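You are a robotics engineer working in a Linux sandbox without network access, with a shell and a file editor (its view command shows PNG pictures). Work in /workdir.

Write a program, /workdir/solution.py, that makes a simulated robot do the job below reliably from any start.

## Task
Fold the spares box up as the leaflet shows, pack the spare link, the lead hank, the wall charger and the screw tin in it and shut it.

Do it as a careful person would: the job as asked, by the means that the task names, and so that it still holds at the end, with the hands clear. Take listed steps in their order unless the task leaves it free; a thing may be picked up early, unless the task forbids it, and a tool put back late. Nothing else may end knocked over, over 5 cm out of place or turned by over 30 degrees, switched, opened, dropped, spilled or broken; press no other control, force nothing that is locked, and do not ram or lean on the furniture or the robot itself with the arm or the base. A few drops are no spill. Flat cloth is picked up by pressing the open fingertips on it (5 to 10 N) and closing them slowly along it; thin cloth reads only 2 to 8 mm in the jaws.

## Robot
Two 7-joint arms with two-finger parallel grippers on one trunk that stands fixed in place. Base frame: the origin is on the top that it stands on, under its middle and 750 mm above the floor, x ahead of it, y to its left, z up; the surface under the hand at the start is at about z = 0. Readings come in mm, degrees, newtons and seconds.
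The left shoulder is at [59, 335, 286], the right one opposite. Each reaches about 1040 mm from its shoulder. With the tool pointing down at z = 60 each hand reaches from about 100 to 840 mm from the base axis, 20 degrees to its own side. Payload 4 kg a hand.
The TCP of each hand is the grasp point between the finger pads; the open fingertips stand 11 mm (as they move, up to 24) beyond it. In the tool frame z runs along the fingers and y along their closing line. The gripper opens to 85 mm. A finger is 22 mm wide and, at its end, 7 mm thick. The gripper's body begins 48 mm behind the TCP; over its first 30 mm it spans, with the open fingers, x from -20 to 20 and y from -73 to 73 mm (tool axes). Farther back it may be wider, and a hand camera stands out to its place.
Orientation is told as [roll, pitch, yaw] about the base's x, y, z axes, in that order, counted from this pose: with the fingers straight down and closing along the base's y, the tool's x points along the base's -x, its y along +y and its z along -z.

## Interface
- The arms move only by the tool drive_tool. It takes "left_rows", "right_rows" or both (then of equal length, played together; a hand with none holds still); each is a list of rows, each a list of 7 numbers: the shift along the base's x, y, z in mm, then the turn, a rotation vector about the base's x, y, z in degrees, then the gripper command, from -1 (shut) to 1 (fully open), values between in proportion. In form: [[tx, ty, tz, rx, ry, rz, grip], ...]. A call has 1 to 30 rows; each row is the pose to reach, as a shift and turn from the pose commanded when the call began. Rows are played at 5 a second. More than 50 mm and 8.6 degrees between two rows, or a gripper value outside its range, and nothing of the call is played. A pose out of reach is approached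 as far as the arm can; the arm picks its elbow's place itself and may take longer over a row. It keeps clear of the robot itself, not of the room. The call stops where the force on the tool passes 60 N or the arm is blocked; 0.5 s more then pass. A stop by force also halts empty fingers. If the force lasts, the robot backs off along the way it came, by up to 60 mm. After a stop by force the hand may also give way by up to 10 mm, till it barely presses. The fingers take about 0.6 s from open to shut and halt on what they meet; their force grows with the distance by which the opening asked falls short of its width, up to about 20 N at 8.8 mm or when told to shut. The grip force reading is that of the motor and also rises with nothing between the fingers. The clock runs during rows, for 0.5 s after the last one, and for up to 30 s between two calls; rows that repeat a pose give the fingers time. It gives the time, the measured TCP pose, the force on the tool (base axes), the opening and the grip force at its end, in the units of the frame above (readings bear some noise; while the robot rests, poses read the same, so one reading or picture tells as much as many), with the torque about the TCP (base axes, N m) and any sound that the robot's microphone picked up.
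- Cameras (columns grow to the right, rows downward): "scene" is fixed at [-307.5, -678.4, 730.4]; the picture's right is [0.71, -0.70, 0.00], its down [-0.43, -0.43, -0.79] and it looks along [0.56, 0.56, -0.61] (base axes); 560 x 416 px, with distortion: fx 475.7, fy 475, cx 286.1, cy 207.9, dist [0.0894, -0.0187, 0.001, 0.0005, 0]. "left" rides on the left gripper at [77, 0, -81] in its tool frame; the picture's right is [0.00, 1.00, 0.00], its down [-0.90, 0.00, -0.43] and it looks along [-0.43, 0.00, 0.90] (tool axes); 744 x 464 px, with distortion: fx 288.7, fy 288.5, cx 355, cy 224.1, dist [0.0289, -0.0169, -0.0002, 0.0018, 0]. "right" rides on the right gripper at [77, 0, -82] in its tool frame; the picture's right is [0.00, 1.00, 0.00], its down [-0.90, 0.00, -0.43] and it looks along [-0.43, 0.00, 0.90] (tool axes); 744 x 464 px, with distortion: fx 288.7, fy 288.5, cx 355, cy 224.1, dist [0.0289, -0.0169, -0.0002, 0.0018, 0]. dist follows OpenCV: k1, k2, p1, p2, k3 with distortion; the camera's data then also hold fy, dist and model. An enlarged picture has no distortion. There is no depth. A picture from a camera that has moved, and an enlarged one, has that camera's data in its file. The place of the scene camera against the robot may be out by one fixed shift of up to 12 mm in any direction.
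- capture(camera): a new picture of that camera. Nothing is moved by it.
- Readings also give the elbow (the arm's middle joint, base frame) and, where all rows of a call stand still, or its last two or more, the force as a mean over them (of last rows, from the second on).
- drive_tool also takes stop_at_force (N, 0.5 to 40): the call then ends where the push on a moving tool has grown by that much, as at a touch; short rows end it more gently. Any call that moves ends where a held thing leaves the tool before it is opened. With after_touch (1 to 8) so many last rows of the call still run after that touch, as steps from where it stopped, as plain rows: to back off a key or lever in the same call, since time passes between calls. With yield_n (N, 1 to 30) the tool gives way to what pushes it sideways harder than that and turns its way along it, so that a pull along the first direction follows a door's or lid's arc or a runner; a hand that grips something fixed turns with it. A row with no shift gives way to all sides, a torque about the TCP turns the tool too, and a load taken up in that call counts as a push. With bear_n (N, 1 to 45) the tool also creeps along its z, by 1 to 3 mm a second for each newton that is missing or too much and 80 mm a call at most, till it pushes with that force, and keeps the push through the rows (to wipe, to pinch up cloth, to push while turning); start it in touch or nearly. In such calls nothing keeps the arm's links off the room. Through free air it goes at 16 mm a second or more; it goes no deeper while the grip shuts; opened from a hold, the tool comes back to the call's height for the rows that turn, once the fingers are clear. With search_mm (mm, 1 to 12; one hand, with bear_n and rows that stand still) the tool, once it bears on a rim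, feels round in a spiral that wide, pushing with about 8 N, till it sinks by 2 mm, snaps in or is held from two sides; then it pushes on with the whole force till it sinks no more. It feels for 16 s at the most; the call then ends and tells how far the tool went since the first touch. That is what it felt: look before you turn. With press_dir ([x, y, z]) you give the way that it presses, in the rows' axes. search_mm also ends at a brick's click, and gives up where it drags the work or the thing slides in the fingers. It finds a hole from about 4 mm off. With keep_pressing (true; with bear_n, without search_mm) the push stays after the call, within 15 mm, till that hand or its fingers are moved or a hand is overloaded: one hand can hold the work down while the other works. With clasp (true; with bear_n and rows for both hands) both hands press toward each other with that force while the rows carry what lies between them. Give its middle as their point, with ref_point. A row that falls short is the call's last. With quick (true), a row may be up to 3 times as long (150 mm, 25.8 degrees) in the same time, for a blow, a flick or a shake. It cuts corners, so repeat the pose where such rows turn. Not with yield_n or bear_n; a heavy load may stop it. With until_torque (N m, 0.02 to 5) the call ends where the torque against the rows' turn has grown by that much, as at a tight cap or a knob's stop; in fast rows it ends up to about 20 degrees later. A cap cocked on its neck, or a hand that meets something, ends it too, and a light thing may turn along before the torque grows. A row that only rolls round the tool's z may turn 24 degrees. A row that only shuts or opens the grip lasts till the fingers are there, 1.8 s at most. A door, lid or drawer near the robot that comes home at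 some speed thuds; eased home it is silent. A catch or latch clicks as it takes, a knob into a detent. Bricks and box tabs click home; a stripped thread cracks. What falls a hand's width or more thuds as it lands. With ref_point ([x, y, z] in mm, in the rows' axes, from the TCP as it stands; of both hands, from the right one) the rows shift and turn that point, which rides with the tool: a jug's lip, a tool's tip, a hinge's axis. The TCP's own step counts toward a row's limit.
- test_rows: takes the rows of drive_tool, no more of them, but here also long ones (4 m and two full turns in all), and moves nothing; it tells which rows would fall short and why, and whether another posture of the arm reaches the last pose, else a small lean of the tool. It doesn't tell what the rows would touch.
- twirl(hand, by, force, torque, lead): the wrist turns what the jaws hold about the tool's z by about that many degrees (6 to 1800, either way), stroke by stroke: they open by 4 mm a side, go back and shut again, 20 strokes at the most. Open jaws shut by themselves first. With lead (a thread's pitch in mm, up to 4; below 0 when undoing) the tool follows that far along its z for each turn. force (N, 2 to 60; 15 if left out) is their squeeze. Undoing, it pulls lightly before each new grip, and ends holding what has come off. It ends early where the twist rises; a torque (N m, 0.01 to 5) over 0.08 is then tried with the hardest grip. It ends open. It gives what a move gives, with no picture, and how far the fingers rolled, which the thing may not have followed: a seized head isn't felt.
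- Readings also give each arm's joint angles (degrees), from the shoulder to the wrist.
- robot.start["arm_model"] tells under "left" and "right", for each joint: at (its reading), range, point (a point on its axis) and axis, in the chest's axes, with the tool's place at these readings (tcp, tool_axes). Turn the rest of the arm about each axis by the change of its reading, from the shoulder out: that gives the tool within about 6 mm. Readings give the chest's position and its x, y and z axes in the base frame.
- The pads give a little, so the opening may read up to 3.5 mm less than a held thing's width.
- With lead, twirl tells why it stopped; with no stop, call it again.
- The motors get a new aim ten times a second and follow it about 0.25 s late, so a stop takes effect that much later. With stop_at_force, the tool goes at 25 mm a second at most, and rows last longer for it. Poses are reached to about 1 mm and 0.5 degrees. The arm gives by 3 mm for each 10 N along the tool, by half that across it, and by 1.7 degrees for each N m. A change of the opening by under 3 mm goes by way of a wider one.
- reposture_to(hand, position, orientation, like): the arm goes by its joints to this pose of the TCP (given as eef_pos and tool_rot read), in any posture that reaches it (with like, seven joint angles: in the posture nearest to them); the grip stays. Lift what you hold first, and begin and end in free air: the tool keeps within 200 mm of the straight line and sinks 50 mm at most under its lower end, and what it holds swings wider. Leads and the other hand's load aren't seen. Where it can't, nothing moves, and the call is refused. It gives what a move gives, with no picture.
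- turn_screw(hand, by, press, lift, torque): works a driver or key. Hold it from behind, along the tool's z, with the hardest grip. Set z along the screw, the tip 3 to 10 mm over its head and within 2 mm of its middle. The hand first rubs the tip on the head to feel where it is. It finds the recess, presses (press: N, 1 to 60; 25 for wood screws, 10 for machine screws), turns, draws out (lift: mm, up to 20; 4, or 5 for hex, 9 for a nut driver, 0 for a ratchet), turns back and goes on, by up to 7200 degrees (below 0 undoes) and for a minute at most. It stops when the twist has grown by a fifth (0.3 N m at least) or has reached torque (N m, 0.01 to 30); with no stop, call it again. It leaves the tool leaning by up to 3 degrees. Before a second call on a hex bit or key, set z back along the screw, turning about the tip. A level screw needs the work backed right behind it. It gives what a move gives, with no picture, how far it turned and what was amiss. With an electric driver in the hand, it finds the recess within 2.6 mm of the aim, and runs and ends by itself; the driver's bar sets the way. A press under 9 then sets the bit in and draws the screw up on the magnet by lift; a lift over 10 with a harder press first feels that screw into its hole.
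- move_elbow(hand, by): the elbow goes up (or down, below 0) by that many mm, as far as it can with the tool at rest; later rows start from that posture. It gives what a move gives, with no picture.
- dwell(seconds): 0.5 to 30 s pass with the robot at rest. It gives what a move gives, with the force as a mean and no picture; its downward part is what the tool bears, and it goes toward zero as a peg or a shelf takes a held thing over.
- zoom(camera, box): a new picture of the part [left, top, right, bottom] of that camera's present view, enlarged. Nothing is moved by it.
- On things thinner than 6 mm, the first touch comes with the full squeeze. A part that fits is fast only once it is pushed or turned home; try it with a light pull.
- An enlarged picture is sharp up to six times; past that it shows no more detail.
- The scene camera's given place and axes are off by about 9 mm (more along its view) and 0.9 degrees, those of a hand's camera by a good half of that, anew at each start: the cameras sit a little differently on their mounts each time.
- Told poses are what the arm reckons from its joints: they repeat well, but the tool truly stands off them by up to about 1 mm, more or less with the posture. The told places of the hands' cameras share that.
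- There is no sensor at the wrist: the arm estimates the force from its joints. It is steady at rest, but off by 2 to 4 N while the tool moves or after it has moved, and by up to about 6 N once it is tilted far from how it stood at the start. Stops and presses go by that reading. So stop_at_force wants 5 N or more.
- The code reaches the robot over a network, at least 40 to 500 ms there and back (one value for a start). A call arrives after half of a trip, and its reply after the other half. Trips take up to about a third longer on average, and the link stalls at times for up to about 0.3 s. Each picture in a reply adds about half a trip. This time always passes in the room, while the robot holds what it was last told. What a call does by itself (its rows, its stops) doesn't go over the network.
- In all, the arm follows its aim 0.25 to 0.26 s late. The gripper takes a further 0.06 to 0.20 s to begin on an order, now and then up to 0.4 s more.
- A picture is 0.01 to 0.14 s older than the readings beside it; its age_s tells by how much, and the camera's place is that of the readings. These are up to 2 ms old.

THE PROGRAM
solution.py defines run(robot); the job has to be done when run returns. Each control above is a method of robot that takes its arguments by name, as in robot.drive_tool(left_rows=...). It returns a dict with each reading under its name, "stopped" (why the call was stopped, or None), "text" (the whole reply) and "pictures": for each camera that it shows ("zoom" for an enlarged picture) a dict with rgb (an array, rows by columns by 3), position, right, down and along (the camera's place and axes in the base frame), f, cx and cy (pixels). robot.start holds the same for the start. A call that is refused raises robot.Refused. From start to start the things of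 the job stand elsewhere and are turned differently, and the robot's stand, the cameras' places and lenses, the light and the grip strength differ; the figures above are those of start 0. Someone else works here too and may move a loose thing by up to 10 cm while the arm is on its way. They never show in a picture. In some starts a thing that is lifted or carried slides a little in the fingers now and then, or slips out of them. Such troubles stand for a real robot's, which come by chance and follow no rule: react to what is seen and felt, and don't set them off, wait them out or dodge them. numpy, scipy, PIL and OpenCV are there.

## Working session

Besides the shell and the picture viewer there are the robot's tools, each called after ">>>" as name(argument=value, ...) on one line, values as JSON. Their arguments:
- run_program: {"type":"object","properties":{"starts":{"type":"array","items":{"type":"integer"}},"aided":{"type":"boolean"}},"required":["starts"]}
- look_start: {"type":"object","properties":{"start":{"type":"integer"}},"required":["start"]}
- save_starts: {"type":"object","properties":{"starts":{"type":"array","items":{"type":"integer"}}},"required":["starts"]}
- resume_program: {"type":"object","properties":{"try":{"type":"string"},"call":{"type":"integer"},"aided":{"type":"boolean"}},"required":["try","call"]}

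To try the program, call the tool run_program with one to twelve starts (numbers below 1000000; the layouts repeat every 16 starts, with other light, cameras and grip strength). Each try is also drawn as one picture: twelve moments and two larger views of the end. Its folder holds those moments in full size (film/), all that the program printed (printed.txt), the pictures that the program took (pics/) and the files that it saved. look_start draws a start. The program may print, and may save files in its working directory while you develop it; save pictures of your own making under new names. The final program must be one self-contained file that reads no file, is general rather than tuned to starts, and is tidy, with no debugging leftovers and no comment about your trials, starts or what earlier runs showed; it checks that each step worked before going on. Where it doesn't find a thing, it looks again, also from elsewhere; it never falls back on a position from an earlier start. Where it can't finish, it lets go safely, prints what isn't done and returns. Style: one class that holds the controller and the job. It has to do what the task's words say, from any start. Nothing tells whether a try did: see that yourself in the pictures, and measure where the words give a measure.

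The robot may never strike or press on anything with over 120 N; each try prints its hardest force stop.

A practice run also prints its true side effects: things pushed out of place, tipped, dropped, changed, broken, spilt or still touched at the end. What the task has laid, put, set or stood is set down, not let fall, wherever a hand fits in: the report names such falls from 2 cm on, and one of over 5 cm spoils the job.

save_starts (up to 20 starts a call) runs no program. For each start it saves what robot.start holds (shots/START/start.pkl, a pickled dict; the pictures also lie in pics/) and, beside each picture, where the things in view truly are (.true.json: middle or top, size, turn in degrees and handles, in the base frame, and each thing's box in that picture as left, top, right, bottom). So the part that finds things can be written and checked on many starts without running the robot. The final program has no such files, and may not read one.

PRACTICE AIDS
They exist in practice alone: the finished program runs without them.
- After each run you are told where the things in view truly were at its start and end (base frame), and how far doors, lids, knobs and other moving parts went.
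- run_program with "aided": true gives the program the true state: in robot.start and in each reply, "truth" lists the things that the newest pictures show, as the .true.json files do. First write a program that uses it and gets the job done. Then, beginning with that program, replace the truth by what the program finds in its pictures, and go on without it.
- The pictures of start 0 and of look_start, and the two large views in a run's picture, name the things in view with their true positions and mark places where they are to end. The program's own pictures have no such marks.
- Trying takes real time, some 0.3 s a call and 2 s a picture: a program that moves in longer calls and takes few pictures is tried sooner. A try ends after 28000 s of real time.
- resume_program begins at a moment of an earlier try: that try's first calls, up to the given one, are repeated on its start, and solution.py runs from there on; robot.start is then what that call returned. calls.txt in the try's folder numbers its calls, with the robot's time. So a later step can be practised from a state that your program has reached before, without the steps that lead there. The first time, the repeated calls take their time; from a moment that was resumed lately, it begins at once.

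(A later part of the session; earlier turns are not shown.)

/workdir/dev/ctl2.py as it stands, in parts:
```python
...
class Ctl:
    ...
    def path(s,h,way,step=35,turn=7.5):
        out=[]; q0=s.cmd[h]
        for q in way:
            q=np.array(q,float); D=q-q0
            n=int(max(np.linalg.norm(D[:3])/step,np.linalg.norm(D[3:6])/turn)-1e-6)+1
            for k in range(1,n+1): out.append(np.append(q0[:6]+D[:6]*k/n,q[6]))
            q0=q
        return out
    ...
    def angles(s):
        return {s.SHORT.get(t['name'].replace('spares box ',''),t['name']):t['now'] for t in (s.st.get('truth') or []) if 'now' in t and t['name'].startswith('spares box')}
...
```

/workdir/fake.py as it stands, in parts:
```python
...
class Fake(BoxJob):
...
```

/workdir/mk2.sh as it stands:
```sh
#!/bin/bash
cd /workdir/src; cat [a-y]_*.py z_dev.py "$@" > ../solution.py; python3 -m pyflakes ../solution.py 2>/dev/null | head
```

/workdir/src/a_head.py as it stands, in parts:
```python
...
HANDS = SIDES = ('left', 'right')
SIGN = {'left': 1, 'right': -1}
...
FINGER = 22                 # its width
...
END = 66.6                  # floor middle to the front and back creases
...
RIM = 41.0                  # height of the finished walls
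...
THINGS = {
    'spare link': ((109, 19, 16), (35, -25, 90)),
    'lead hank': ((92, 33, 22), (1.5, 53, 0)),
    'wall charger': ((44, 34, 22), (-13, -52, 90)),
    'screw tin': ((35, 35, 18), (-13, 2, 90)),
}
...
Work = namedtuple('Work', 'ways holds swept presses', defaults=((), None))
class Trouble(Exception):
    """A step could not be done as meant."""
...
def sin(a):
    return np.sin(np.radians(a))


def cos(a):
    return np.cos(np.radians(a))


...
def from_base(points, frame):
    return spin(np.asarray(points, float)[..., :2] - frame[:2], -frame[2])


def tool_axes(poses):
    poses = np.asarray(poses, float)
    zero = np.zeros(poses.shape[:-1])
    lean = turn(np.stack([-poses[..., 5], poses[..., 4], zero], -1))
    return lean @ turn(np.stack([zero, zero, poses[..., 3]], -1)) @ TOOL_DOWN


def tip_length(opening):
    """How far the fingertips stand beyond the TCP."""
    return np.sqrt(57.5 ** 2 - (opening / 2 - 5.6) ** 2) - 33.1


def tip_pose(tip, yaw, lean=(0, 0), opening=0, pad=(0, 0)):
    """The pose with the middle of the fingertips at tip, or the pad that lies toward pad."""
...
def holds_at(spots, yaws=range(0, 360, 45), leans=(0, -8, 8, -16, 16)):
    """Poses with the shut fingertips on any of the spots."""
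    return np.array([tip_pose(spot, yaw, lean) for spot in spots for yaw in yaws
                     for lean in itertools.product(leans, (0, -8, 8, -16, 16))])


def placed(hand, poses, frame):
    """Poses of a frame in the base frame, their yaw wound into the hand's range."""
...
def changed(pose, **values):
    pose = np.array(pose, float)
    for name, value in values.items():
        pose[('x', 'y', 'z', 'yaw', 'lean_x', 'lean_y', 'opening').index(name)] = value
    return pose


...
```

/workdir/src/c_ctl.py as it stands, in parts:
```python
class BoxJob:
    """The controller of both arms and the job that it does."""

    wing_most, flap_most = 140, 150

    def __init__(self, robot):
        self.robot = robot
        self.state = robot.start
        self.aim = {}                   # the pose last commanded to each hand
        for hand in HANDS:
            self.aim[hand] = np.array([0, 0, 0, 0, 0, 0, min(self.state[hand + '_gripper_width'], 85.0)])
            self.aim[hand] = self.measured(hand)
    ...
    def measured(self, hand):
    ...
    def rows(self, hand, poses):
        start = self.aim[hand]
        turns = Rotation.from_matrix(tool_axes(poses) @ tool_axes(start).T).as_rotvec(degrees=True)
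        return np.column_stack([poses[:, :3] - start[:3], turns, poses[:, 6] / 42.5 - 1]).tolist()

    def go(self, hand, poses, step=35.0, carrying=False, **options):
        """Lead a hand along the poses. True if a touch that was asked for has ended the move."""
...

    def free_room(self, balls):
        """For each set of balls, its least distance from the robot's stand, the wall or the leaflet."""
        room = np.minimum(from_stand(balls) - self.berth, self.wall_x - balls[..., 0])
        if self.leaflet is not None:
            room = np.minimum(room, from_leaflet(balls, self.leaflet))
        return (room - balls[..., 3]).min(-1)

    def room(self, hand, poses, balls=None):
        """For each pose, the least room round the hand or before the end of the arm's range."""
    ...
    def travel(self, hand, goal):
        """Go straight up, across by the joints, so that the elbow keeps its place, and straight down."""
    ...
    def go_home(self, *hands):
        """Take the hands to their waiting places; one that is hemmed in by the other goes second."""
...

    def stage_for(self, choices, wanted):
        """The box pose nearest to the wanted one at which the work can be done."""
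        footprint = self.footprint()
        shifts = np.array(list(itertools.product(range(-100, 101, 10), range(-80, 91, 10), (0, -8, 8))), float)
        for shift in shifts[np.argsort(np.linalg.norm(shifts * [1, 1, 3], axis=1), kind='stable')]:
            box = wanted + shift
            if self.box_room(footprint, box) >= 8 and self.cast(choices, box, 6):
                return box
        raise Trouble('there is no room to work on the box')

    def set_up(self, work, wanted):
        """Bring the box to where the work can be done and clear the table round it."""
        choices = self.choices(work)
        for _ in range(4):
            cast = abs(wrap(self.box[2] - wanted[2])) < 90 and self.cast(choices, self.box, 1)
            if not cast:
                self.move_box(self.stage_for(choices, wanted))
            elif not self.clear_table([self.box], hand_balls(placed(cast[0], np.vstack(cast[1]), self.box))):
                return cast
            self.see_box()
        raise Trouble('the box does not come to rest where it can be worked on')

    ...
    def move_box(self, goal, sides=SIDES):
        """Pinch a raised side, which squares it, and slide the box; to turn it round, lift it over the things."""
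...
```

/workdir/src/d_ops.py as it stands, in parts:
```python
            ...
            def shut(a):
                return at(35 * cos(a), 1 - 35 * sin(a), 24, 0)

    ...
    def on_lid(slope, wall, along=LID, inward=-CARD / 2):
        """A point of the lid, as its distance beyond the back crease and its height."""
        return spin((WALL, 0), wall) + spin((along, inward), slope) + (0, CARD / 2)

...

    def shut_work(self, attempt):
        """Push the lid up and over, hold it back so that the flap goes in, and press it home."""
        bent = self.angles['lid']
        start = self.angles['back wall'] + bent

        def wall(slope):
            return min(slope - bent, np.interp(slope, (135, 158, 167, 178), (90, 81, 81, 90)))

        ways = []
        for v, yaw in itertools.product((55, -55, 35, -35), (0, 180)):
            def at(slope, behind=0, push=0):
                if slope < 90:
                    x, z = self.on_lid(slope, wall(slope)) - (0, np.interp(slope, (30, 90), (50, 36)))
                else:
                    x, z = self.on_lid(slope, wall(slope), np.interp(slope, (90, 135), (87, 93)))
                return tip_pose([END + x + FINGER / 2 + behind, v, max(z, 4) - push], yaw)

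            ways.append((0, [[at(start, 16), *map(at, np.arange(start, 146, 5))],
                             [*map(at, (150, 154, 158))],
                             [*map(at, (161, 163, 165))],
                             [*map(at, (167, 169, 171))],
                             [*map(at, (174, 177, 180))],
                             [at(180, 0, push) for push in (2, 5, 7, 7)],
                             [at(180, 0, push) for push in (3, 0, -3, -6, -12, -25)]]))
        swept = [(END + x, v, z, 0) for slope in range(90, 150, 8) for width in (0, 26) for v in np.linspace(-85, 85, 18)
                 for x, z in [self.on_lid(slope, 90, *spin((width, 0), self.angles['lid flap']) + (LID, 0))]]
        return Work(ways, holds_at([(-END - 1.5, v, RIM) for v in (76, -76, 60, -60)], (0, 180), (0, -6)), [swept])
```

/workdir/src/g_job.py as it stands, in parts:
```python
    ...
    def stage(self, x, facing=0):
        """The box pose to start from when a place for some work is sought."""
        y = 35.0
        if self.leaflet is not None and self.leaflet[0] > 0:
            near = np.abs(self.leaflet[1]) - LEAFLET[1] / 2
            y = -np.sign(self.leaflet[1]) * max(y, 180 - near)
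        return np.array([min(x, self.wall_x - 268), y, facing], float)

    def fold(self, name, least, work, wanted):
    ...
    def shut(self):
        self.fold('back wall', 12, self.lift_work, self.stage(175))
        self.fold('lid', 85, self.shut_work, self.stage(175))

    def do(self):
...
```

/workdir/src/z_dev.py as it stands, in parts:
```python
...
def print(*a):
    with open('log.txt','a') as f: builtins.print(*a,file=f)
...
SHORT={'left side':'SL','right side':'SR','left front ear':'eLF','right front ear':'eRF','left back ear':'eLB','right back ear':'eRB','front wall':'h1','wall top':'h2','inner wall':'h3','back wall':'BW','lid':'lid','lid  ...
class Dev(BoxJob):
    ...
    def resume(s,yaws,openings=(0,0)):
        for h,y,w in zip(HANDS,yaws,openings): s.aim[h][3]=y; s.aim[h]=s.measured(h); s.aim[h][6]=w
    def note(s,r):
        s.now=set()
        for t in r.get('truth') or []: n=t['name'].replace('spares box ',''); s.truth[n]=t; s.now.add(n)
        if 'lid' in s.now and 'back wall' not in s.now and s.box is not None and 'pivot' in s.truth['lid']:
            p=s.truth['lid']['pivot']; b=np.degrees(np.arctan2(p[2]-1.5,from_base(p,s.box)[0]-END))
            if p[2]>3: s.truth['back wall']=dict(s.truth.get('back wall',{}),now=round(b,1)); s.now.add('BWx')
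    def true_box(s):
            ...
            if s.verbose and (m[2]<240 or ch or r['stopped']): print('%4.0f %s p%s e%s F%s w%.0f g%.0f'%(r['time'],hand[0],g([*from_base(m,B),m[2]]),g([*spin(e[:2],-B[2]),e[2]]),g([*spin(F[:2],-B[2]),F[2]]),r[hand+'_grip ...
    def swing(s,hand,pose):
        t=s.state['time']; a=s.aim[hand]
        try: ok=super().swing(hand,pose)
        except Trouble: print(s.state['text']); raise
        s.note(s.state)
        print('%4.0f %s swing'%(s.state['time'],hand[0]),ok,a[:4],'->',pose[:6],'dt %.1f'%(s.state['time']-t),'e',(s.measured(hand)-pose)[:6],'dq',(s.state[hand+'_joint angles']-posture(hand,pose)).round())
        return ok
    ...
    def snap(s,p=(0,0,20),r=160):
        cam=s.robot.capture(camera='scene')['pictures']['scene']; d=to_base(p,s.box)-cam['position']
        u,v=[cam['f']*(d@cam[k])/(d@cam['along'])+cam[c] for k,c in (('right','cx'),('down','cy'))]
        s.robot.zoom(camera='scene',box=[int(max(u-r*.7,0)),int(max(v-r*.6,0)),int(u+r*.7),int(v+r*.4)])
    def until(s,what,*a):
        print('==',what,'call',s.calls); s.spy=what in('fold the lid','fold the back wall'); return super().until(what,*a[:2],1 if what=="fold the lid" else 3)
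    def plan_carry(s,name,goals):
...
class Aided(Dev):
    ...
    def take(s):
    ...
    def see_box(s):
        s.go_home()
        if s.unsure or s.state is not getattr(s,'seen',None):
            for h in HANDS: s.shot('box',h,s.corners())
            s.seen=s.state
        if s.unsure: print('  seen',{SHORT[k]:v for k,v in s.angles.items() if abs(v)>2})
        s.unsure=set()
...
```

View /workdir/runs/067_start6/film.png

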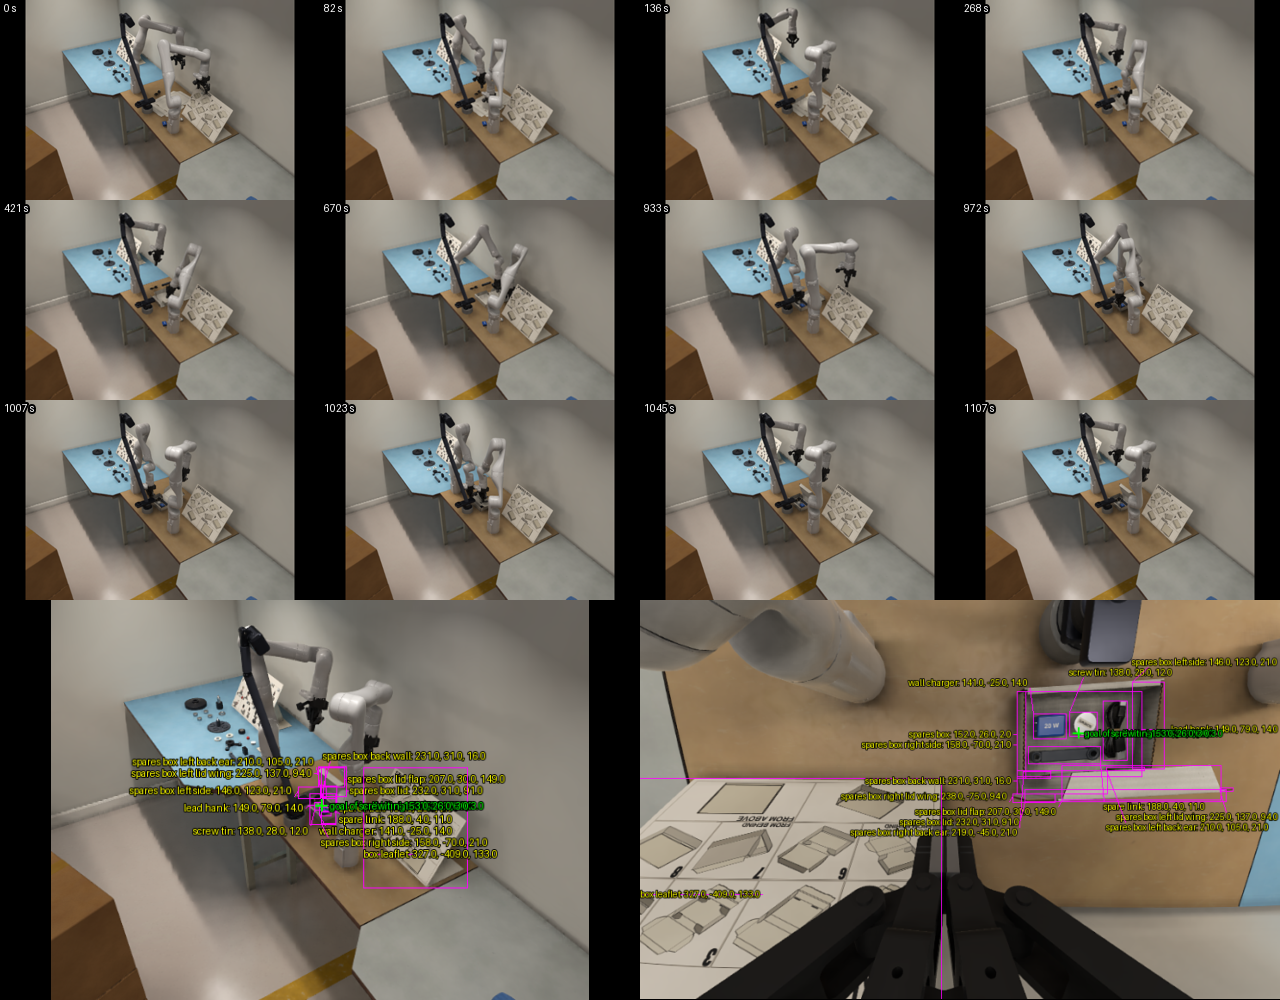

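```bash
cd /workdir; cp -r src src_bak4; python3 - <<'E'
import re
p='src/d_ops.py'; s=open(p).read()
i=s.index('    def shut_work(self, attempt):')
s=s[:i]+'''    def behind_lid(self, slope, wall):
        """Where a fingertip pushes the lid from behind, as its place along the box and its height."""
        if slope < 90:
            x, z = self.on_lid(slope, wall) - (0, np.interp(slope, (30, 90), (50, 36)))
        else:
            x, z = self.on_lid(slope, wall, 87)
        return END + x, max(z, 4)

    def raise_work(self, attempt):
        """Push the lid up and over until both its creases have given way."""
        bent = self.angles['lid']
        start = self.angles['back wall'] + bent
        ways = []
        for v, yaw in itertools.product((55, -55, 35, -35), (0, 180)):
            def at(slope, behind=0):
                u, z = self.behind_lid(slope, min(slope - bent, 90))
                return tip_pose([u + FINGER / 2 + behind, v, z], yaw)

            ways.append((0, [[at(start, 16), *map(at, np.linspace(start, 122, 21))], [*map(at, range(115, 59, -9))]]))
        return Work(ways, holds_at([(-END + 2, v, RIM) for v in (80, -80, 55, -55)]))

    def shut_ways(self, side):
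        """Ways for one hand to bring the lid down: one finger pushes it while the other keeps the wing in.

        The wings spring outward and so hold the lid shut. It is held back until the flap is in."""
        start = self.angles['back wall'] + self.angles['lid']
        ways = []
        for flip, tilt in itertools.product((0, 180), (0, 10, 20)):
            opening = 44 + 0.4 * tilt

            def at(slope, behind=0, push=0):
                twist = side * np.interp(slope, (152, 160), (1, 0))
                pose = np.array([0, 0, 0, flip + 35 * twist, tilt * np.clip((slope - 90) / 45, 0, 1), 12 * twist, opening])
                axes = tool_axes(pose) * cos(flip) ** np.array([1, 1, 0])
                corners = np.array([[edge, -side * opening / 2, tip_length(opening)] for edge in (11, -11)]) @ axes.T
                u, z = self.behind_lid(slope, np.interp(slope, (start, 135, 167, 178), (self.angles['back wall'], 80, 80, 90)))
                inward = np.array([-sin(slope), 0, cos(slope)])
                v = np.interp(slope, (90, 110), (113, 91)) - opening * cos(35) * cos(12)
                pose[:3] = [u + behind, side * v, z - push] - corners[0] - inward * max((corners[1] - corners[0]) @ inward, 0)
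                return pose

            ways.append((0.2 * tilt, [[at(start, 14), *map(at, np.linspace(start, 132, 13))],
                                      [*map(at, (136, 140, 144, 148, 152))],
                                      [*map(at, np.linspace(153.3, 160, 6))],
                                      [*map(at, (162, 164, 166))],
                                      [*map(at, (168, 171, 174))],
                                      [*map(at, (177, 180, 180))],
                                      [at(180, 0, push) for push in (1.5, 3, 3, 3)],
                                      [at(180, 0, push) for push in (0, -3, -10, -25)]]))
        return ways

    def shut_lid(self):
        ways = {hand: self.shut_ways(SIGN[hand]) for hand in HANDS}

        def cast(box, margin):
            chosen = {}
            for hand in HANDS:
                rooms = [self.room(hand, placed(hand, np.vstack(strokes), box)).min() for _, strokes in ways[hand]]
                scores = [min(room, 14) - cost for room, (cost, _) in zip(rooms, ways[hand]) if room >= margin]
                if not scores:
                    return None
                best = max(range(len(rooms)), key=lambda k: (rooms[k] >= margin, min(rooms[k], 14) - ways[hand][k][0]))
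                chosen[hand] = [placed(hand, stroke, box) for stroke in ways[hand][best][1]]
            return chosen

        for _ in range(4):
            strokes = cast(self.box, 1)
            if strokes:
                break
            self.move_box(self.stage_for(cast, self.stage(190)))
            self.see_box()
        else:
            raise Trouble('the box does not come to rest where it can be shut')
        for hand in HANDS:
            self.travel(hand, changed(strokes[hand][0][0], z=215))
        for hand in HANDS:
            self.go(hand, [strokes[hand][0][0]])
        for stroke in zip(*strokes.values()):
            self.go_together(stroke, stop_at_force=25)
        self.go_home()
'''
open(p,'w').write(s)
p='src/c_ctl.py'; s=open(p).read()
s=s.replace('''    def free_room(self, balls):''','''    def go_together(self, paths, **options):
        """Lead both hands along rows of the same number."""
        self.state = self.robot.drive_tool(**{hand + '_rows': self.rows(hand, path) for hand, path in zip(HANDS, paths)}, **options)
        if self.state['stopped'] or 'short by' in self.state['text']:
            self.aim = {hand: self.measured(hand) for hand in HANDS}
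            raise Trouble(self.state['stopped'] or 'an arm cannot reach its pose')
        self.aim = {hand: path[-1] for hand, path in zip(HANDS, paths)}

    def free_room(self, balls):''')
s=s.replace('''    def stage_for(self, choices, wanted):''','''    def stage_for(self, cast, wanted):''').replace('''>= 8 and self.cast(choices, box, 6):''','''>= 8 and cast(box, 6):''')
s=s.replace('''self.move_box(self.stage_for(choices, wanted))''','''self.move_box(self.stage_for(lambda box, margin: self.cast(choices, box, margin), wanted))''')
s=s.replace("wing_most, flap_most = 140, 150","wing_most, flap_most = 115, 175")
open(p,'w').write(s)
p='src/g_job.py'; s=open(p).read()
s=s.replace('''        self.fold('lid', 85, self.shut_work, self.stage(175))
''','''        self.fold('back wall', 38, self.raise_work, self.stage(175))

        def act(_):
            self.unsure.add('lid')
            self.shut_lid()

        def done():
            self.see_box()
            return min(self.angles['back wall'], self.angles['lid']) > 83

        self.until('shut the lid', done, act)
''')
open(p,'w').write(s)
p='src/z_dev.py'; s=open(p).read()
s=s.replace('''    def swing(s,hand,pose):
        t=''','''    def go_together(s,paths,**o):
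        try: return super().go_together(paths,**o)
        finally:
            r=s.state; s.note(r)
            if s.spy: s.snap((20,0,50),70); s.note(s.robot.capture(camera='scene'))
            a={SHORT[k]:s.truth[k]['now'] for k in s.truth if k in SHORT}
            ch=' '.join('%s=%.0f'%(k,v) for k,v in sorted(a.items()) if abs(v-s.last.get(k,0))>.9 and not s.last.__setitem__(k,v))
            g=lambda v:'('+','.join('%.0f'%x for x in v)+')'; B=s.box
            print('%4.0f'%r['time'],*['%s p%s F%s'%(h[0],g([*from_base(s.measured(h),B),s.measured(h)[2]]),g(r[h+'_wrist_force'])) for h in HANDS],(r['stopped'] or '')[:70],[l for l in r['text'].splitlines() if l.startswith('heard')],'>>',ch,s.true_box())
    def swing(s,hand,pose):
        t=''')
s=s.replace("s.spy=what in('fold the lid','fold the back wall')","s.spy=what in('shut the lid',)").replace('1 if what=="fold the lid" else 3','1 if what=="shut the lid" else 3')
open(p,'w').write(s)
E
cat > src/t1.py <<'E'
def run(robot):
    c=Aided(robot); c.resume((0,0)); c.wall_x=490; c.leaflet=np.array([327,-409,-1.])
    c.angles.update({'front wall':89,'wall top':89,'inner wall':90,'left side':89,'right side':89,'left front ear':89,'right front ear':89,'left back ear':90,'right back ear':90})
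    c.note(c.robot.capture(camera='scene')); c.take(); c.packed=list(THINGS); c.unsure={'lid'}
    try: c.shut()
    except Trouble as e: print('GAVE UP',e)
    for dt in (5,30,30):
        c.state=c.robot.dwell(seconds=dt); c.note(c.robot.capture(camera='scene')); print('after',dt,{k:c.truth[k]['now'] for k in ('lid','back wall','lid flap','left lid wing','right lid wing')},'lid' in c.now)
    print('END calls',c.calls,c.state['time'],c.angles); c.snap((0,0,30),100)
E
./mk2.sh t1.py
cat > /tmp/chk.py <<'E'
import sys; sys.path.insert(0,'/workdir')
from fake import *
np.set_printoptions(suppress=True,precision=1,linewidth=200)
for n in (6,1,3):
    c=Fake(n); c.angles.update({'front wall':89,'wall top':89,'inner wall':90,'left side':89,'right side':89,'left front ear':89,'right front ear':89,'left back ear':90,'right back ear':90,'back wall':47,'lid':16,'lid flap':90,'left lid wing':55,'right lid wing':55})
    c.box=np.array([152,27,3.9]); c.things={}; c.packed=list(THINGS)
    W={h:c.shut_ways(SIGN[h]) for h in HANDS}
    if n==6:
      for k in (0,5):
        P=np.vstack(W['left'][k][1]); print('way',k)
        for p in P[::2]:
            ax=tool_axes(p); tips=[p[:3]+ax@[e,s*p[6]/2,tip_length(p[6])] for s in(-1,1) for e in (11,-11)]
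            print(p,'|',*np.array(sorted(tips,key=lambda t:t[1])))
        print('max step',np.abs(np.diff(P,axis=0)).max(0))
    for box in ([152,27,4],[190,0,0],[190,35,0],[220,0,0],[220,35,0],[220,85,0],[250,85,0]):
        print(n,box,*[np.array([c.room(h,placed(h,np.vstack(s),np.array(box,float))).min() for _,s in W[h]]) for h in HANDS])
E
python3 /tmp/chk.py
```

```text
way 0
[160.1 106.1 112.4  35.    0.   12.   44. ] | [163.7  77.7  95.9] [181.7  90.1  93.3] [138.5 113.   88.4] [156.5 125.3  85.8]
[133.6 106.1 120.1  35.    0.   12.   44. ] | [137.2  77.7 103.6] [155.2  90.1 101. ] [112.  113.   96.1] [130.  125.3  93.5]
[107.1 106.1 131.8  35.    0.   12.   44. ] | [110.8  77.7 115.3] [128.8  90.1 112.7] [ 85.5 113.  107.8] [103.5 125.3 105.2]
[ 80.7 104.2 137.9  35.    0.   12.   44. ] | [ 84.3  75.8 121.5] [102.4  88.2 118.8] [ 59.1 111.1 114. ] [ 77.1 123.4 111.4]
[ 60.3  91.5 137.6  35.    0.   12.   44. ] | [ 63.9  63.2 121.1] [ 81.9  75.5 118.5] [ 38.7  98.4 113.6] [ 56.7 110.8 111. ]
[ 40.5  84.1 133.5  35.    0.   12.   44. ] | [ 44.1  55.7 117. ] [ 62.1  68.1 114.4] [ 18.8  91.  109.5] [ 36.9 103.3 106.9]
[ 22.   84.1 125.9  35.    0.   12.   44. ] | [ 25.6  55.7 109.4] [ 43.6  68.1 106.8] [  0.3  91.  101.9] [ 18.3 103.3  99.3]
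[  8.1  84.1 116.9  35.    0.   12.   44. ] | [ 11.7  55.7 100.4] [29.7 68.1 97.8] [-13.6  91.   92.9] [  4.4 103.3  90.3]
[  0.1  84.1 107.7  35.    0.   12.   44. ] | [ 3.7 55.7 91.3] [21.7 68.1 88.6] [-21.5  91.   83.8] [ -3.5 103.3  81.2]
[-6.5 84.1 97.6 35.   0.  12.  44. ] | [-2.9 55.7 81.1] [15.1 68.1 78.5] [-28.2  91.   73.6] [-10.1 103.3  71. ]
[-3.4 83.1 95.9 23.4  0.   8.  44. ] | [-4.8 55.7 77.5] [15.4 64.4 76.3] [-22.3  95.7  71.9] [ -2.1 104.4  70.7]
[-0.2 81.  94.1 11.7  0.   4.  44. ] | [-6.5 55.7 73.9] [15.  60.2 73.5] [-15.4  98.7  70.8] [  6.1 103.2  70.5]
[ 3.  77.7 92.1  0.   0.   0.  44. ] | [-8.  55.7 70.1] [14.  55.7 70.1] [-8.  99.7 70.1] [14.  99.7 70.1]
[ 1.  77.7 86.4  0.   0.   0.  44. ] | [-10.   55.7  64.3] [12.  55.7 64.3] [-10.   99.7  64.3] [12.  99.7 64.3]
[-1.2 77.7 80.6  0.   0.   0.  44. ] | [-12.2  55.7  58.6] [ 9.8 55.7 58.6] [-12.2  99.7  58.6] [ 9.8 99.7 58.6]
[-6.4 77.7 72.   0.   0.   0.  44. ] | [-17.4  55.7  50. ] [ 4.6 55.7 50. ] [-17.4  99.7  50. ] [ 4.6 99.7 50. ]
[-9.4 77.7 63.   0.   0.   0.  44. ] | [-20.4  55.7  41. ] [ 1.6 55.7 41. ] [-20.4  99.7  41. ] [ 1.6 99.7 41. ]
[-9.4 77.7 61.5  0.   0.   0.  44. ] | [-20.4  55.7  39.5] [ 1.6 55.7 39.5] [-20.4  99.7  39.5] [ 1.6 99.7 39.5]
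[-9.4 77.7 60.   0.   0.   0.  44. ] | [-20.4  55.7  38. ] [ 1.6 55.7 38. ] [-20.4  99.7  38. ] [ 1.6 99.7 38. ]
[-9.4 77.7 63.   0.   0.   0.  44. ] | [-20.4  55.7  41. ] [ 1.6 55.7 41. ] [-20.4  99.7  41. ] [ 1.6 99.7 41. ]
[-9.4 77.7 73.   0.   0.   0.  44. ] | [-20.4  55.7  51. ] [ 1.6 55.7 51. ] [-20.4  99.7  51. ] [ 1.6 99.7 51. ]
max step [14.   6.3 15.   5.9  0.   2.   0. ]
way 5
[157.8 102.6 110.4 215.    0.   12.   52. ] | [163.7  71.3  95.9] [181.7  83.7  93.3] [133.9 113.   87. ] [151.9 125.3  84.4]
[131.3 102.6 118.1 215.    0.   12.   52. ] | [137.2  71.3 103.6] [155.2  83.7 101. ] [107.4 113.   94.7] [125.4 125.3  92.1]
[104.9 102.6 129.8 215.    0.   12.   52. ] | [110.8  71.3 115.3] [128.8  83.7 112.7] [ 80.9 113.  106.4] [ 99.  125.3 103.8]
[ 78.7 100.7 136.  215.    0.8  12.   52. ] | [ 84.3  69.4 121.5] [102.3  81.7 118.6] [ 54.5 111.1 113. ] [ 72.5 123.4 110.2]
[ 59.8  88.1 136.1 215.    5.9  12.   52. ] | [ 63.9  56.8 121.1] [ 81.7  68.9 116.6] [ 33.8  98.7 115.3] [ 51.6 110.9 110.8]
[ 41.7  80.7 132.2 215.   11.   12.   52. ] | [ 44.1  49.3 117. ] [ 61.5  61.3 111. ] [ 14.   91.6 113.9] [ 31.4 103.6 107.8]
[ 24.8  80.8 124.8 215.   16.1  12.   52. ] | [ 25.6  49.3 109.4] [ 42.5  61.2 101.9] [ -4.3  91.9 108.9] [ 12.6 103.7 101.3]
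[ 12.1  80.8 115.8 215.   20.   12.   52. ] | [ 11.7  49.3 100.4] [28.1 61.  91.7] [-17.9  92.1 101.9] [ -1.4 103.8  93.2]
[  4.2  80.8 106.6 215.   20.   12.   52. ] | [ 3.7 49.3 91.3] [20.2 61.  82.6] [-25.9  92.1  92.7] [ -9.4 103.8  84. ]
[ -2.4  80.8  96.4 215.   20.   12.   52. ] | [-2.9 49.3 81.1] [13.6 61.  72.4] [-32.5  92.1  82.5] [-16.  103.8  73.9]
[  1.3  80.1  93.  203.4  20.    8.   52. ] | [-4.8 49.3 77.5] [14.  57.5 69.5] [-25.4  97.1  78.1] [ -6.6 105.3  70. ]
[  5.4  78.3  89.4 191.7  20.    4.   52. ] | [-6.5 49.3 73.9] [13.7 53.5 66.2] [-17.  100.3  74. ] [  3.1 104.5  66.3]
[  9.4  75.3  85.7 180.   20.    0.   52. ] | [12.6 49.3 62.6] [-8.  49.3 70.1] [ 12.6 101.3  62.6] [ -8.  101.3  70.1]
[  7.8  75.3  81.5 180.   20.    0.   52. ] | [11.1 49.3 58.3] [-9.6 49.3 65.8] [ 11.1 101.3  58.3] [ -9.6 101.3  65.8]
[  5.9  75.3  77.2 180.   20.    0.   52. ] | [ 9.1 49.3 54. ] [-11.5  49.3  61.6] [  9.1 101.3  54. ] [-11.5 101.3  61.6]
[  0.6  75.3  71.  180.   20.    0.   52. ] | [ 3.9 49.3 47.8] [-16.8  49.3  55.3] [  3.9 101.3  47.8] [-16.8 101.3  55.3]
[ -3.   75.3  64.2 180.   20.    0.   52. ] | [ 0.3 49.3 41. ] [-20.4  49.3  48.5] [  0.3 101.3  41. ] [-20.4 101.3  48.5]
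[ -3.   75.3  62.7 180.   20.    0.   52. ] | [ 0.3 49.3 39.5] [-20.4  49.3  47. ] [  0.3 101.3  39.5] [-20.4 101.3  47. ]
[ -3.   75.3  61.2 180.   20.    0.   52. ] | [ 0.3 49.3 38. ] [-20.4  49.3  45.5] [  0.3 101.3  38. ] [-20.4 101.3  45.5]
[ -3.   75.3  64.2 180.   20.    0.   52. ] | [ 0.3 49.3 41. ] [-20.4  49.3  48.5] [  0.3 101.3  41. ] [-20.4 101.3  48.5]
[ -3.   75.3  74.2 180.   20.    0.   52. ] | [ 0.3 49.3 51. ] [-20.4  49.3  58.5] [  0.3 101.3  51. ] [-20.4 101.3  58.5]
max step [14.   6.3 15.   5.9  2.6  2.   0. ]
6 [152, 27, 4] [-41.  -18.8   9.2 -41.  -18.8   9.2] [ 8.3 36.  37.8  8.3 21.3 23. ]
6 [190, 0, 0] [-0.5 30.6 34.1 -0.5 30.6 52.7] [ -0.5  15.5  16.6 -15.2 -14.6 -13.7]
6 [190, 35, 0] [-24.9   8.9  29.9 -24.9   8.9  44.4] [26.2 44.6 37.8 16.7 18.2 19.8]
6 [220, 0, 0] [15.8 37.  30.8 15.8 21.5 22.7] [15.8 17.8 18.9 -9.1 -9.  -9.1]
6 [220, 35, 0] [-7.  30.7 26.6 -7.  21.5 22.7] [41.  40.6 34.5 19.  20.1 21.4]
6 [220, 85, 0] [-33.7   7.5  19.7 -33.7   7.5  22.7] [52.2 44.9 39.  20.4 21.5 22.7]
6 [250, 85, 0] [-11.3  21.9  17.1 -11.3  -8.5  -7.3] [25.1 26.3 27.4 -9.6 -8.5 -7.3]
1 [152, 27, 4] [-41.  -18.8   9.2 -41.  -18.8   9.2] [-35.1 -34.5 -33.6 -41.1 -42.7 -44.3]
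1 [190, 0, 0] [-0.5 30.6 34.1 -0.5 30.6 52.7] [-54.3 -55.7 -57.2 -54.3 -55.7 -57.2]
1 [190, 35, 0] [-24.9   8.9  29.9 -24.9   8.9  44.4] [-47.9 -49.3 -48.6 -47.9 -49.3 -48.6]
1 [220, 0, 0] [15.8 37.  30.8 15.8 21.5 22.7] [-56.6 -54.6 -54.4 -56.6 -54.6 -54.4]
1 [220, 35, 0] [-7.  30.7 26.6 -7.  21.5 22.7] [-45.9 -46.9 -45.6 -45.9 -46.9 -45.6]
1 [220, 85, 0] [-33.7   7.5  19.7 -33.7   7.5  22.7] [ -2.8  -1.7  -0.5 -14.6 -16.  -17.5]
1 [250, 85, 0] [-11.3  21.9  17.1 -11.3  -8.5  -7.3] [ -2.7  -1.5  -0.4 -12.2 -13.9 -13.8]
3 [152, 27, 4] [-41.  -18.8   9.2 -41.  -18.8   9.2] [ 8.3 36.  37.8  8.3 36.  63.8]
3 [190, 0, 0] [-0.5 30.6 34.1 -0.5 30.6 61.6] [-0.5 30.6 34.1 -0.5 30.6 61.6]
3 [190, 35, 0] [-24.9   8.9  29.9 -24.9   8.9  44.4] [26.2 44.6 37.8 26.2 54.8 81.6]
3 [220, 0, 0] [15.8 37.  30.8 15.8 50.8 82.9] [15.8 37.  30.8 15.8 50.8 82.9]
3 [220, 35, 0] [-7.  30.7 26.6 -7.  30.7 66.9] [41.  40.6 34.5 41.  73.5 91.3]
3 [220, 85, 0] [-33.7   7.5  19.7 -33.7   7.5  48.9] [52.2 44.9 39.  79.4 78.4 81.5]
3 [250, 85, 0] [-11.3  21.9  17.1 -11.3  32.6  74.7] [48.2 41.5 36.1 78.9 80.3 84.7]
```

>>> resume_program(try="runs/067_start6", call=433, aided=true)

```text
start 6: the program ran to its end; ended at 1137 s after 56 calls; force stops 0; side effects: none; picture: runs/068_start6/film.png
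truly, at the start (base frame, mm): spares box middle [188.0, -25.0, 2.0], turned -79.0 degrees; spare link middle [23.0, 146.0, 8.0], turned 6.0 degrees; spares box inside top [189.0, -24.0, 3.0], turned -79.0 degrees; lead hank middle [211.0, 175.0, 11.0], turned 20.0 degrees; wall charger middle [30.0, -238.0, 11.0], turned -109.0 degrees; screw tin middle [181.0, -270.0, 9.0], turned -112.0 degrees; box leaflet middle [327.0, -409.0, 133.0], turned -91.0 degrees; spares box lid middle [351.0, 6.0, 2.0], turned to -0.0 degrees (shut 90.0, open 0.0); spares box left lid wing middle [334.0, 111.0, 2.0], turned to 0.0 degrees (shut 90.0, open 0.0); spares box lid flap middle [426.0, 20.0, 2.0], turned to 0.0 degrees (shut 90.0, open 0.0); spares box back wall middle [272.0, -9.0, 2.0], turned to -0.0 degrees (shut 90.0, open 0.0); spares box left back ear middle [250.0, 104.0, 2.0], turned to 0.0 degrees (shut 90.0, open 0.0); spares box right back ear middle [293.0, -122.0, 2.0], turned to 0.0 degrees (shut 90.0, open 0.0); spares box right lid wing middle [373.0, -98.0, 2.0], turned to 0.0 degrees (shut 90.0, open 0.0); spares box right side middle [209.0, -138.0, 2.0], turned to 0.0 degrees (shut 90.0, open 0.0); spares box left side middle [166.0, 89.0, 2.0], turned to 0.0 degrees (shut 90.0, open 0.0)
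truly, at the end (base frame, mm): spares box middle [117.0, 28.0, 2.0], turned -86.0 degrees; spare link middle [154.0, 6.0, 11.0], turned -86.0 degrees; spares box inside top [119.0, 28.0, 3.0], turned -86.0 degrees; lead hank middle [115.0, 81.0, 14.0], turned 4.0 degrees; wall charger middle [107.0, -23.0, 14.0], turned 94.0 degrees; screw tin middle [104.0, 30.0, 12.0], turned -116.0 degrees; spares box left lid wing middle [229.0, 135.0, 88.0], turned to 58.8 degrees (shut 90.0, open 0.0); spares box lid flap middle [266.0, 39.0, 139.0], turned to 89.4 degrees (shut 90.0, open 0.0); spares box right lid wing middle [243.0, -63.0, 88.0], turned to 57.6 degrees (shut 90.0, open 0.0); spares box lid middle [244.0, 37.0, 80.0], turned to 10.6 degrees (shut 90.0, open 0.0); spares box left back ear middle [175.0, 107.0, 21.0], turned to 89.8 degrees (shut 90.0, open 0.0); spares box left side middle [110.0, 125.0, 21.0], turned to 88.9 degrees (shut 90.0, open 0.0); spares box right side middle [124.0, -68.0, 21.0], turned to 89.3 degrees (shut 90.0, open 0.0); spares box right back ear middle [185.0, -42.0, 21.0], turned to 90.0 degrees (shut 90.0, open 0.0); box leaflet middle [327.0, -409.0, 133.0], turned -91.0 degrees; spares box back wall middle [197.0, 34.0, 15.0], turned to 45.4 degrees (shut 90.0, open 0.0)
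truly, parts that move: spares box lid turns from 90 (shut) to 0 (open) degrees: -0 at the start, -0.2 to 30.4 on the way, 10.6 at the end; spares box left lid wing turns from 90 (shut) to 0 (open) degrees: 0 at the start, 0 to 115.9 on the way, 58.8 at the end; spares box lid flap turns from 90 (shut) to 0 (open) degrees: 0 at the start, 0 to 172 on the way, 89.4 at the end; spares box back wall turns from 90 (shut) to 0 (open) degrees: -0 at the start, -0.2 to 90.6 on the way, 45.4 at the end; spares box left back ear turns from 90 (shut) to 0 (open) degrees: 0 at the start, -77.1 to 172 on the way, 89.8 at the end; spares box right back ear turns from 90 (shut) to 0 (open) degrees: 0 at the start, -78.4 to 172 on the way, 90 at the end; spares box right lid wing turns from 90 (shut) to 0 (open) degrees: 0 at the start, 0 to 113.6 on the way, 57.6 at the end; spares box right side turns from 90 (shut) to 0 (open) degrees: 0 at the start, 0 to 160.7 on the way, 89.3 at the end
```

```bash
cd /workdir; cut -c1-220 runs/068_start6/log.txt | grep -v "^left_\|^right_\|^chest"
```

```text
== fold the back wall call 1
  seen {'h1': 89, 'h2': 86.9, 'h3': 90, 'BW': np.float64(22.3), 'flap': 89.4, 'SL': 88.8, 'eLF': 89.4, 'eLB': 89.6, 'WL': 58.6, 'SR': 89.3, 'eRF': 89, 'eRB': 89.8, 'WR': 57.5}
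== fold the back wall call 3
  cast right start [241.6 -55.   38.9   0.    0.    0.    0. ] hold [-64.6  55.   65.1 315.    0.    0.    0. ] press None box [152.3  27.3   3.9] cpu 1.0
1005 l swing True [209.8 189.9 330.1   0.1] -> [ 84.2  77.9 165.1 -41.1   0.    0. ] dt 4.9 e [-0.5 -0.3 -0.3  0.  -0.2  0.1] dq [-6.  0. -6. -0.  1. -0. -1.]
1008 l p(-65,55,65) e(-0,-0,7) F(0,4,21) w0 g16   >> BW=22 SL=89 SR=89 WL=59 WR=58 eLB=90 eLF=89 eRB=90 flap=89 h1=89 h2=87 h3=92 box[152.4  27.4   3.9]
1008 l p(-64,55,64) e(0,-0,11) F(1,5,33) w0 g16   >> 
1011 r swing True [ 210.3 -189.7  329.6    0.1] -> [397.1 -11.3 140.    3.9   0.    0. ] dt 2.7 e [-0.5  0.5 -0.3 -0.2  0.1  0.1] dq [-1.  1. -1. -1.  1.  0. -1.]
1012 r p(241,-55,39) e(-0,0,-0) F(1,-2,0) w0 g21   >> 
1018 r p(33,-55,139) e(0,-0,0) F(0,-1,3) w0 g16   >> BW=91 lid=30
1020 r p(161,-55,124) e(3,-0,2) F(-1,-2,6) w0 g16   >> BW=47 lid=16
1021 r p(158,-55,140) e(0,-0,0) F(-0,-2,-1) w0 g21   >> BW=50 lid=14
1025 r swing True [312.9 -17.3 140.    3.9] -> [ 210. -190.  330.   -0.   12.   -0.] dt 3.3 e [ 0.1 -0.1  0.1  0.  -0.   0.1] dq [-1.  0. -1. -0.  0.  0.  0.]
1026 l p(-64,56,140) e(-0,1,-0) F(-0,1,-0) w0 g21   >> BW=43 lid=11
1029 l swing True [ 84.2  77.9 140.  -41.1] -> [210. 190. 330.   0.  12.   0.] dt 3.3 e [ 0.1  0.3 -0.3  0.1  0.1  0.2] dq [-0. -0.  0.  0. -0. -0.  1.]
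  seen {'h1': 89.2, 'h2': 87.1, 'h3': 91.8, 'BW': 42.9, 'lid': 11.0, 'flap': 89.4, 'SL': 88.9, 'eLF': 89.5, 'eLB': 90.0, 'WL': 58.6, 'SR': 89.3, 'eRF': 89, 'eRB': 90.1, 'WR': 57.5}
== shut the lid call 18
1033 l swing True [210. 190. 330.   0.] -> [321.5 139.4 215.   38.5  -0.7  12. ] dt 3.4 e [-0.3  0.2 -0.5  0.1  0.2  0.1] dq [ 2.  0.  3.  0. -1.  0.  1.]
1034 l p(176,103,215) e(-0,-0,-0) F(-1,1,-1) w52 g0   >> 
1037 r swing True [ 210. -190.  330.   -0.] -> [335.3 -67.1 215.  -31.5   0.7 -12. ] dt 2.8 e [-0.1 -0.1  0.2 -0.1  0.2  0.1] dq [-1.  1. -1. -1.  1.  0. -0.]
1038 r p(177,-104,215) e(-0,0,0) F(-0,-2,1) w49 g0   >> 
1040 l p(176,103,96) e(-1,0,-0) F(1,-0,-1) w52 g0   >> 
1042 r p(177,-104,97) e(-0,0,-0) F(-1,-1,0) w48 g0   >> 
1050 l p(17,81,120) F(0,4,-1) r p(16,-83,123) F(1,-3,6)  [] >> BW=86 WL=103 WR=79 eRF=90 lid=23 [121.9  30.    5.3]
1052 l p(10,81,115) F(-3,4,1) r p(9,-83,117) F(-1,-3,-0) stopped in row 3 (right hand): the held thing left the tool; the comma [] >> BW=90 WL=98 WR=84 [121.1  27.8   4.2]
While trying to shut the lid: stopped in row 3 (right hand): the held thing left the tool; the commanded pose is now the measured one.
time: 1051.7
left joints allow a turn about the tool's z of: [190.0, -360.0]
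right joints allow a turn about the tool's z of: [340.0, -170.0]
stopped in row 3 (right hand): the held thing left the tool; the commanded pose is now the measured one
1054 l p(11,81,115) e(0,0,-0) F(-2,2,0) w85 g0   >> WL=68 WR=80 box[115.9  29.    6. ]
1055 l p(10,82,145) e(-0,1,-0) F(-2,1,-2) w85 g0   >> WL=59 lid=20
1057 r p(11,-82,117) e(1,1,0) F(0,-2,3) w84 g0   >> BW=86 WR=58 lid=18 box[116.   31.1   6.6]
1058 r p(11,-82,147) e(1,1,0) F(-1,-1,0) w84 g0   >> 
1061 l swing True [157.1 107.5 145.4  38.3] -> [210. 190. 330.   0.  12.   0.] dt 3.3 e [ 0.   0.  -0.1 -0.1 -0.1  0.2] dq [-1. -0. -0.  0. -0. -0.  1.]
1063 l p(68,160,330) e(-0,-0,-0) F(-2,-1,-1) w0 g19   >> BW=81
1066 r swing True [166.9 -55.8 147.1 -31.9] -> [ 210. -190.  330.   -0.   12.   -0.] dt 3.5 e [-0.2  0.2  0.  -0.1 -0.  -0.2] dq [-3. -0. -2. -0. -0.  0.  1.]
1068 r p(45,-219,330) e(-0,0,-0) F(-1,-1,-1) w0 g21   >> BW=45 lid=11 box[116.9  28.    4.2]
  seen {'h1': 89.2, 'h2': 86.9, 'h3': 92.0, 'BW': 45.4, 'lid': 10.6, 'flap': 89.4, 'SL': 88.9, 'eLF': 89.5, 'eLB': 89.8, 'WL': 58.8, 'SR': 89.3, 'eRF': 89.5, 'eRB': 90.0, 'WR': 57.6}
GAVE UP could not shut the lid
after 5 {'lid': 10.6, 'back wall': 45.4, 'lid flap': 89.4, 'left lid wing': 58.8, 'right lid wing': 57.6} True
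after 30 {'lid': 10.6, 'back wall': 45.4, 'lid flap': 89.4, 'left lid wing': 58.8, 'right lid wing': 57.6} True
after 30 {'lid': 10.6, 'back wall': 45.4, 'lid flap': 89.4, 'left lid wing': 58.8, 'right lid wing': 57.6} True
END calls 54 1136.0 {'front wall': 89.2, 'wall top': 86.9, 'inner wall': 92.0, 'back wall': 45.4, 'lid': 10.6, 'lid flap': 89.4, 'left side': 88.9, 'left front ear': 89.5, 'left back ear': 89.8, 'left lid wing': 58.8, 'r
```

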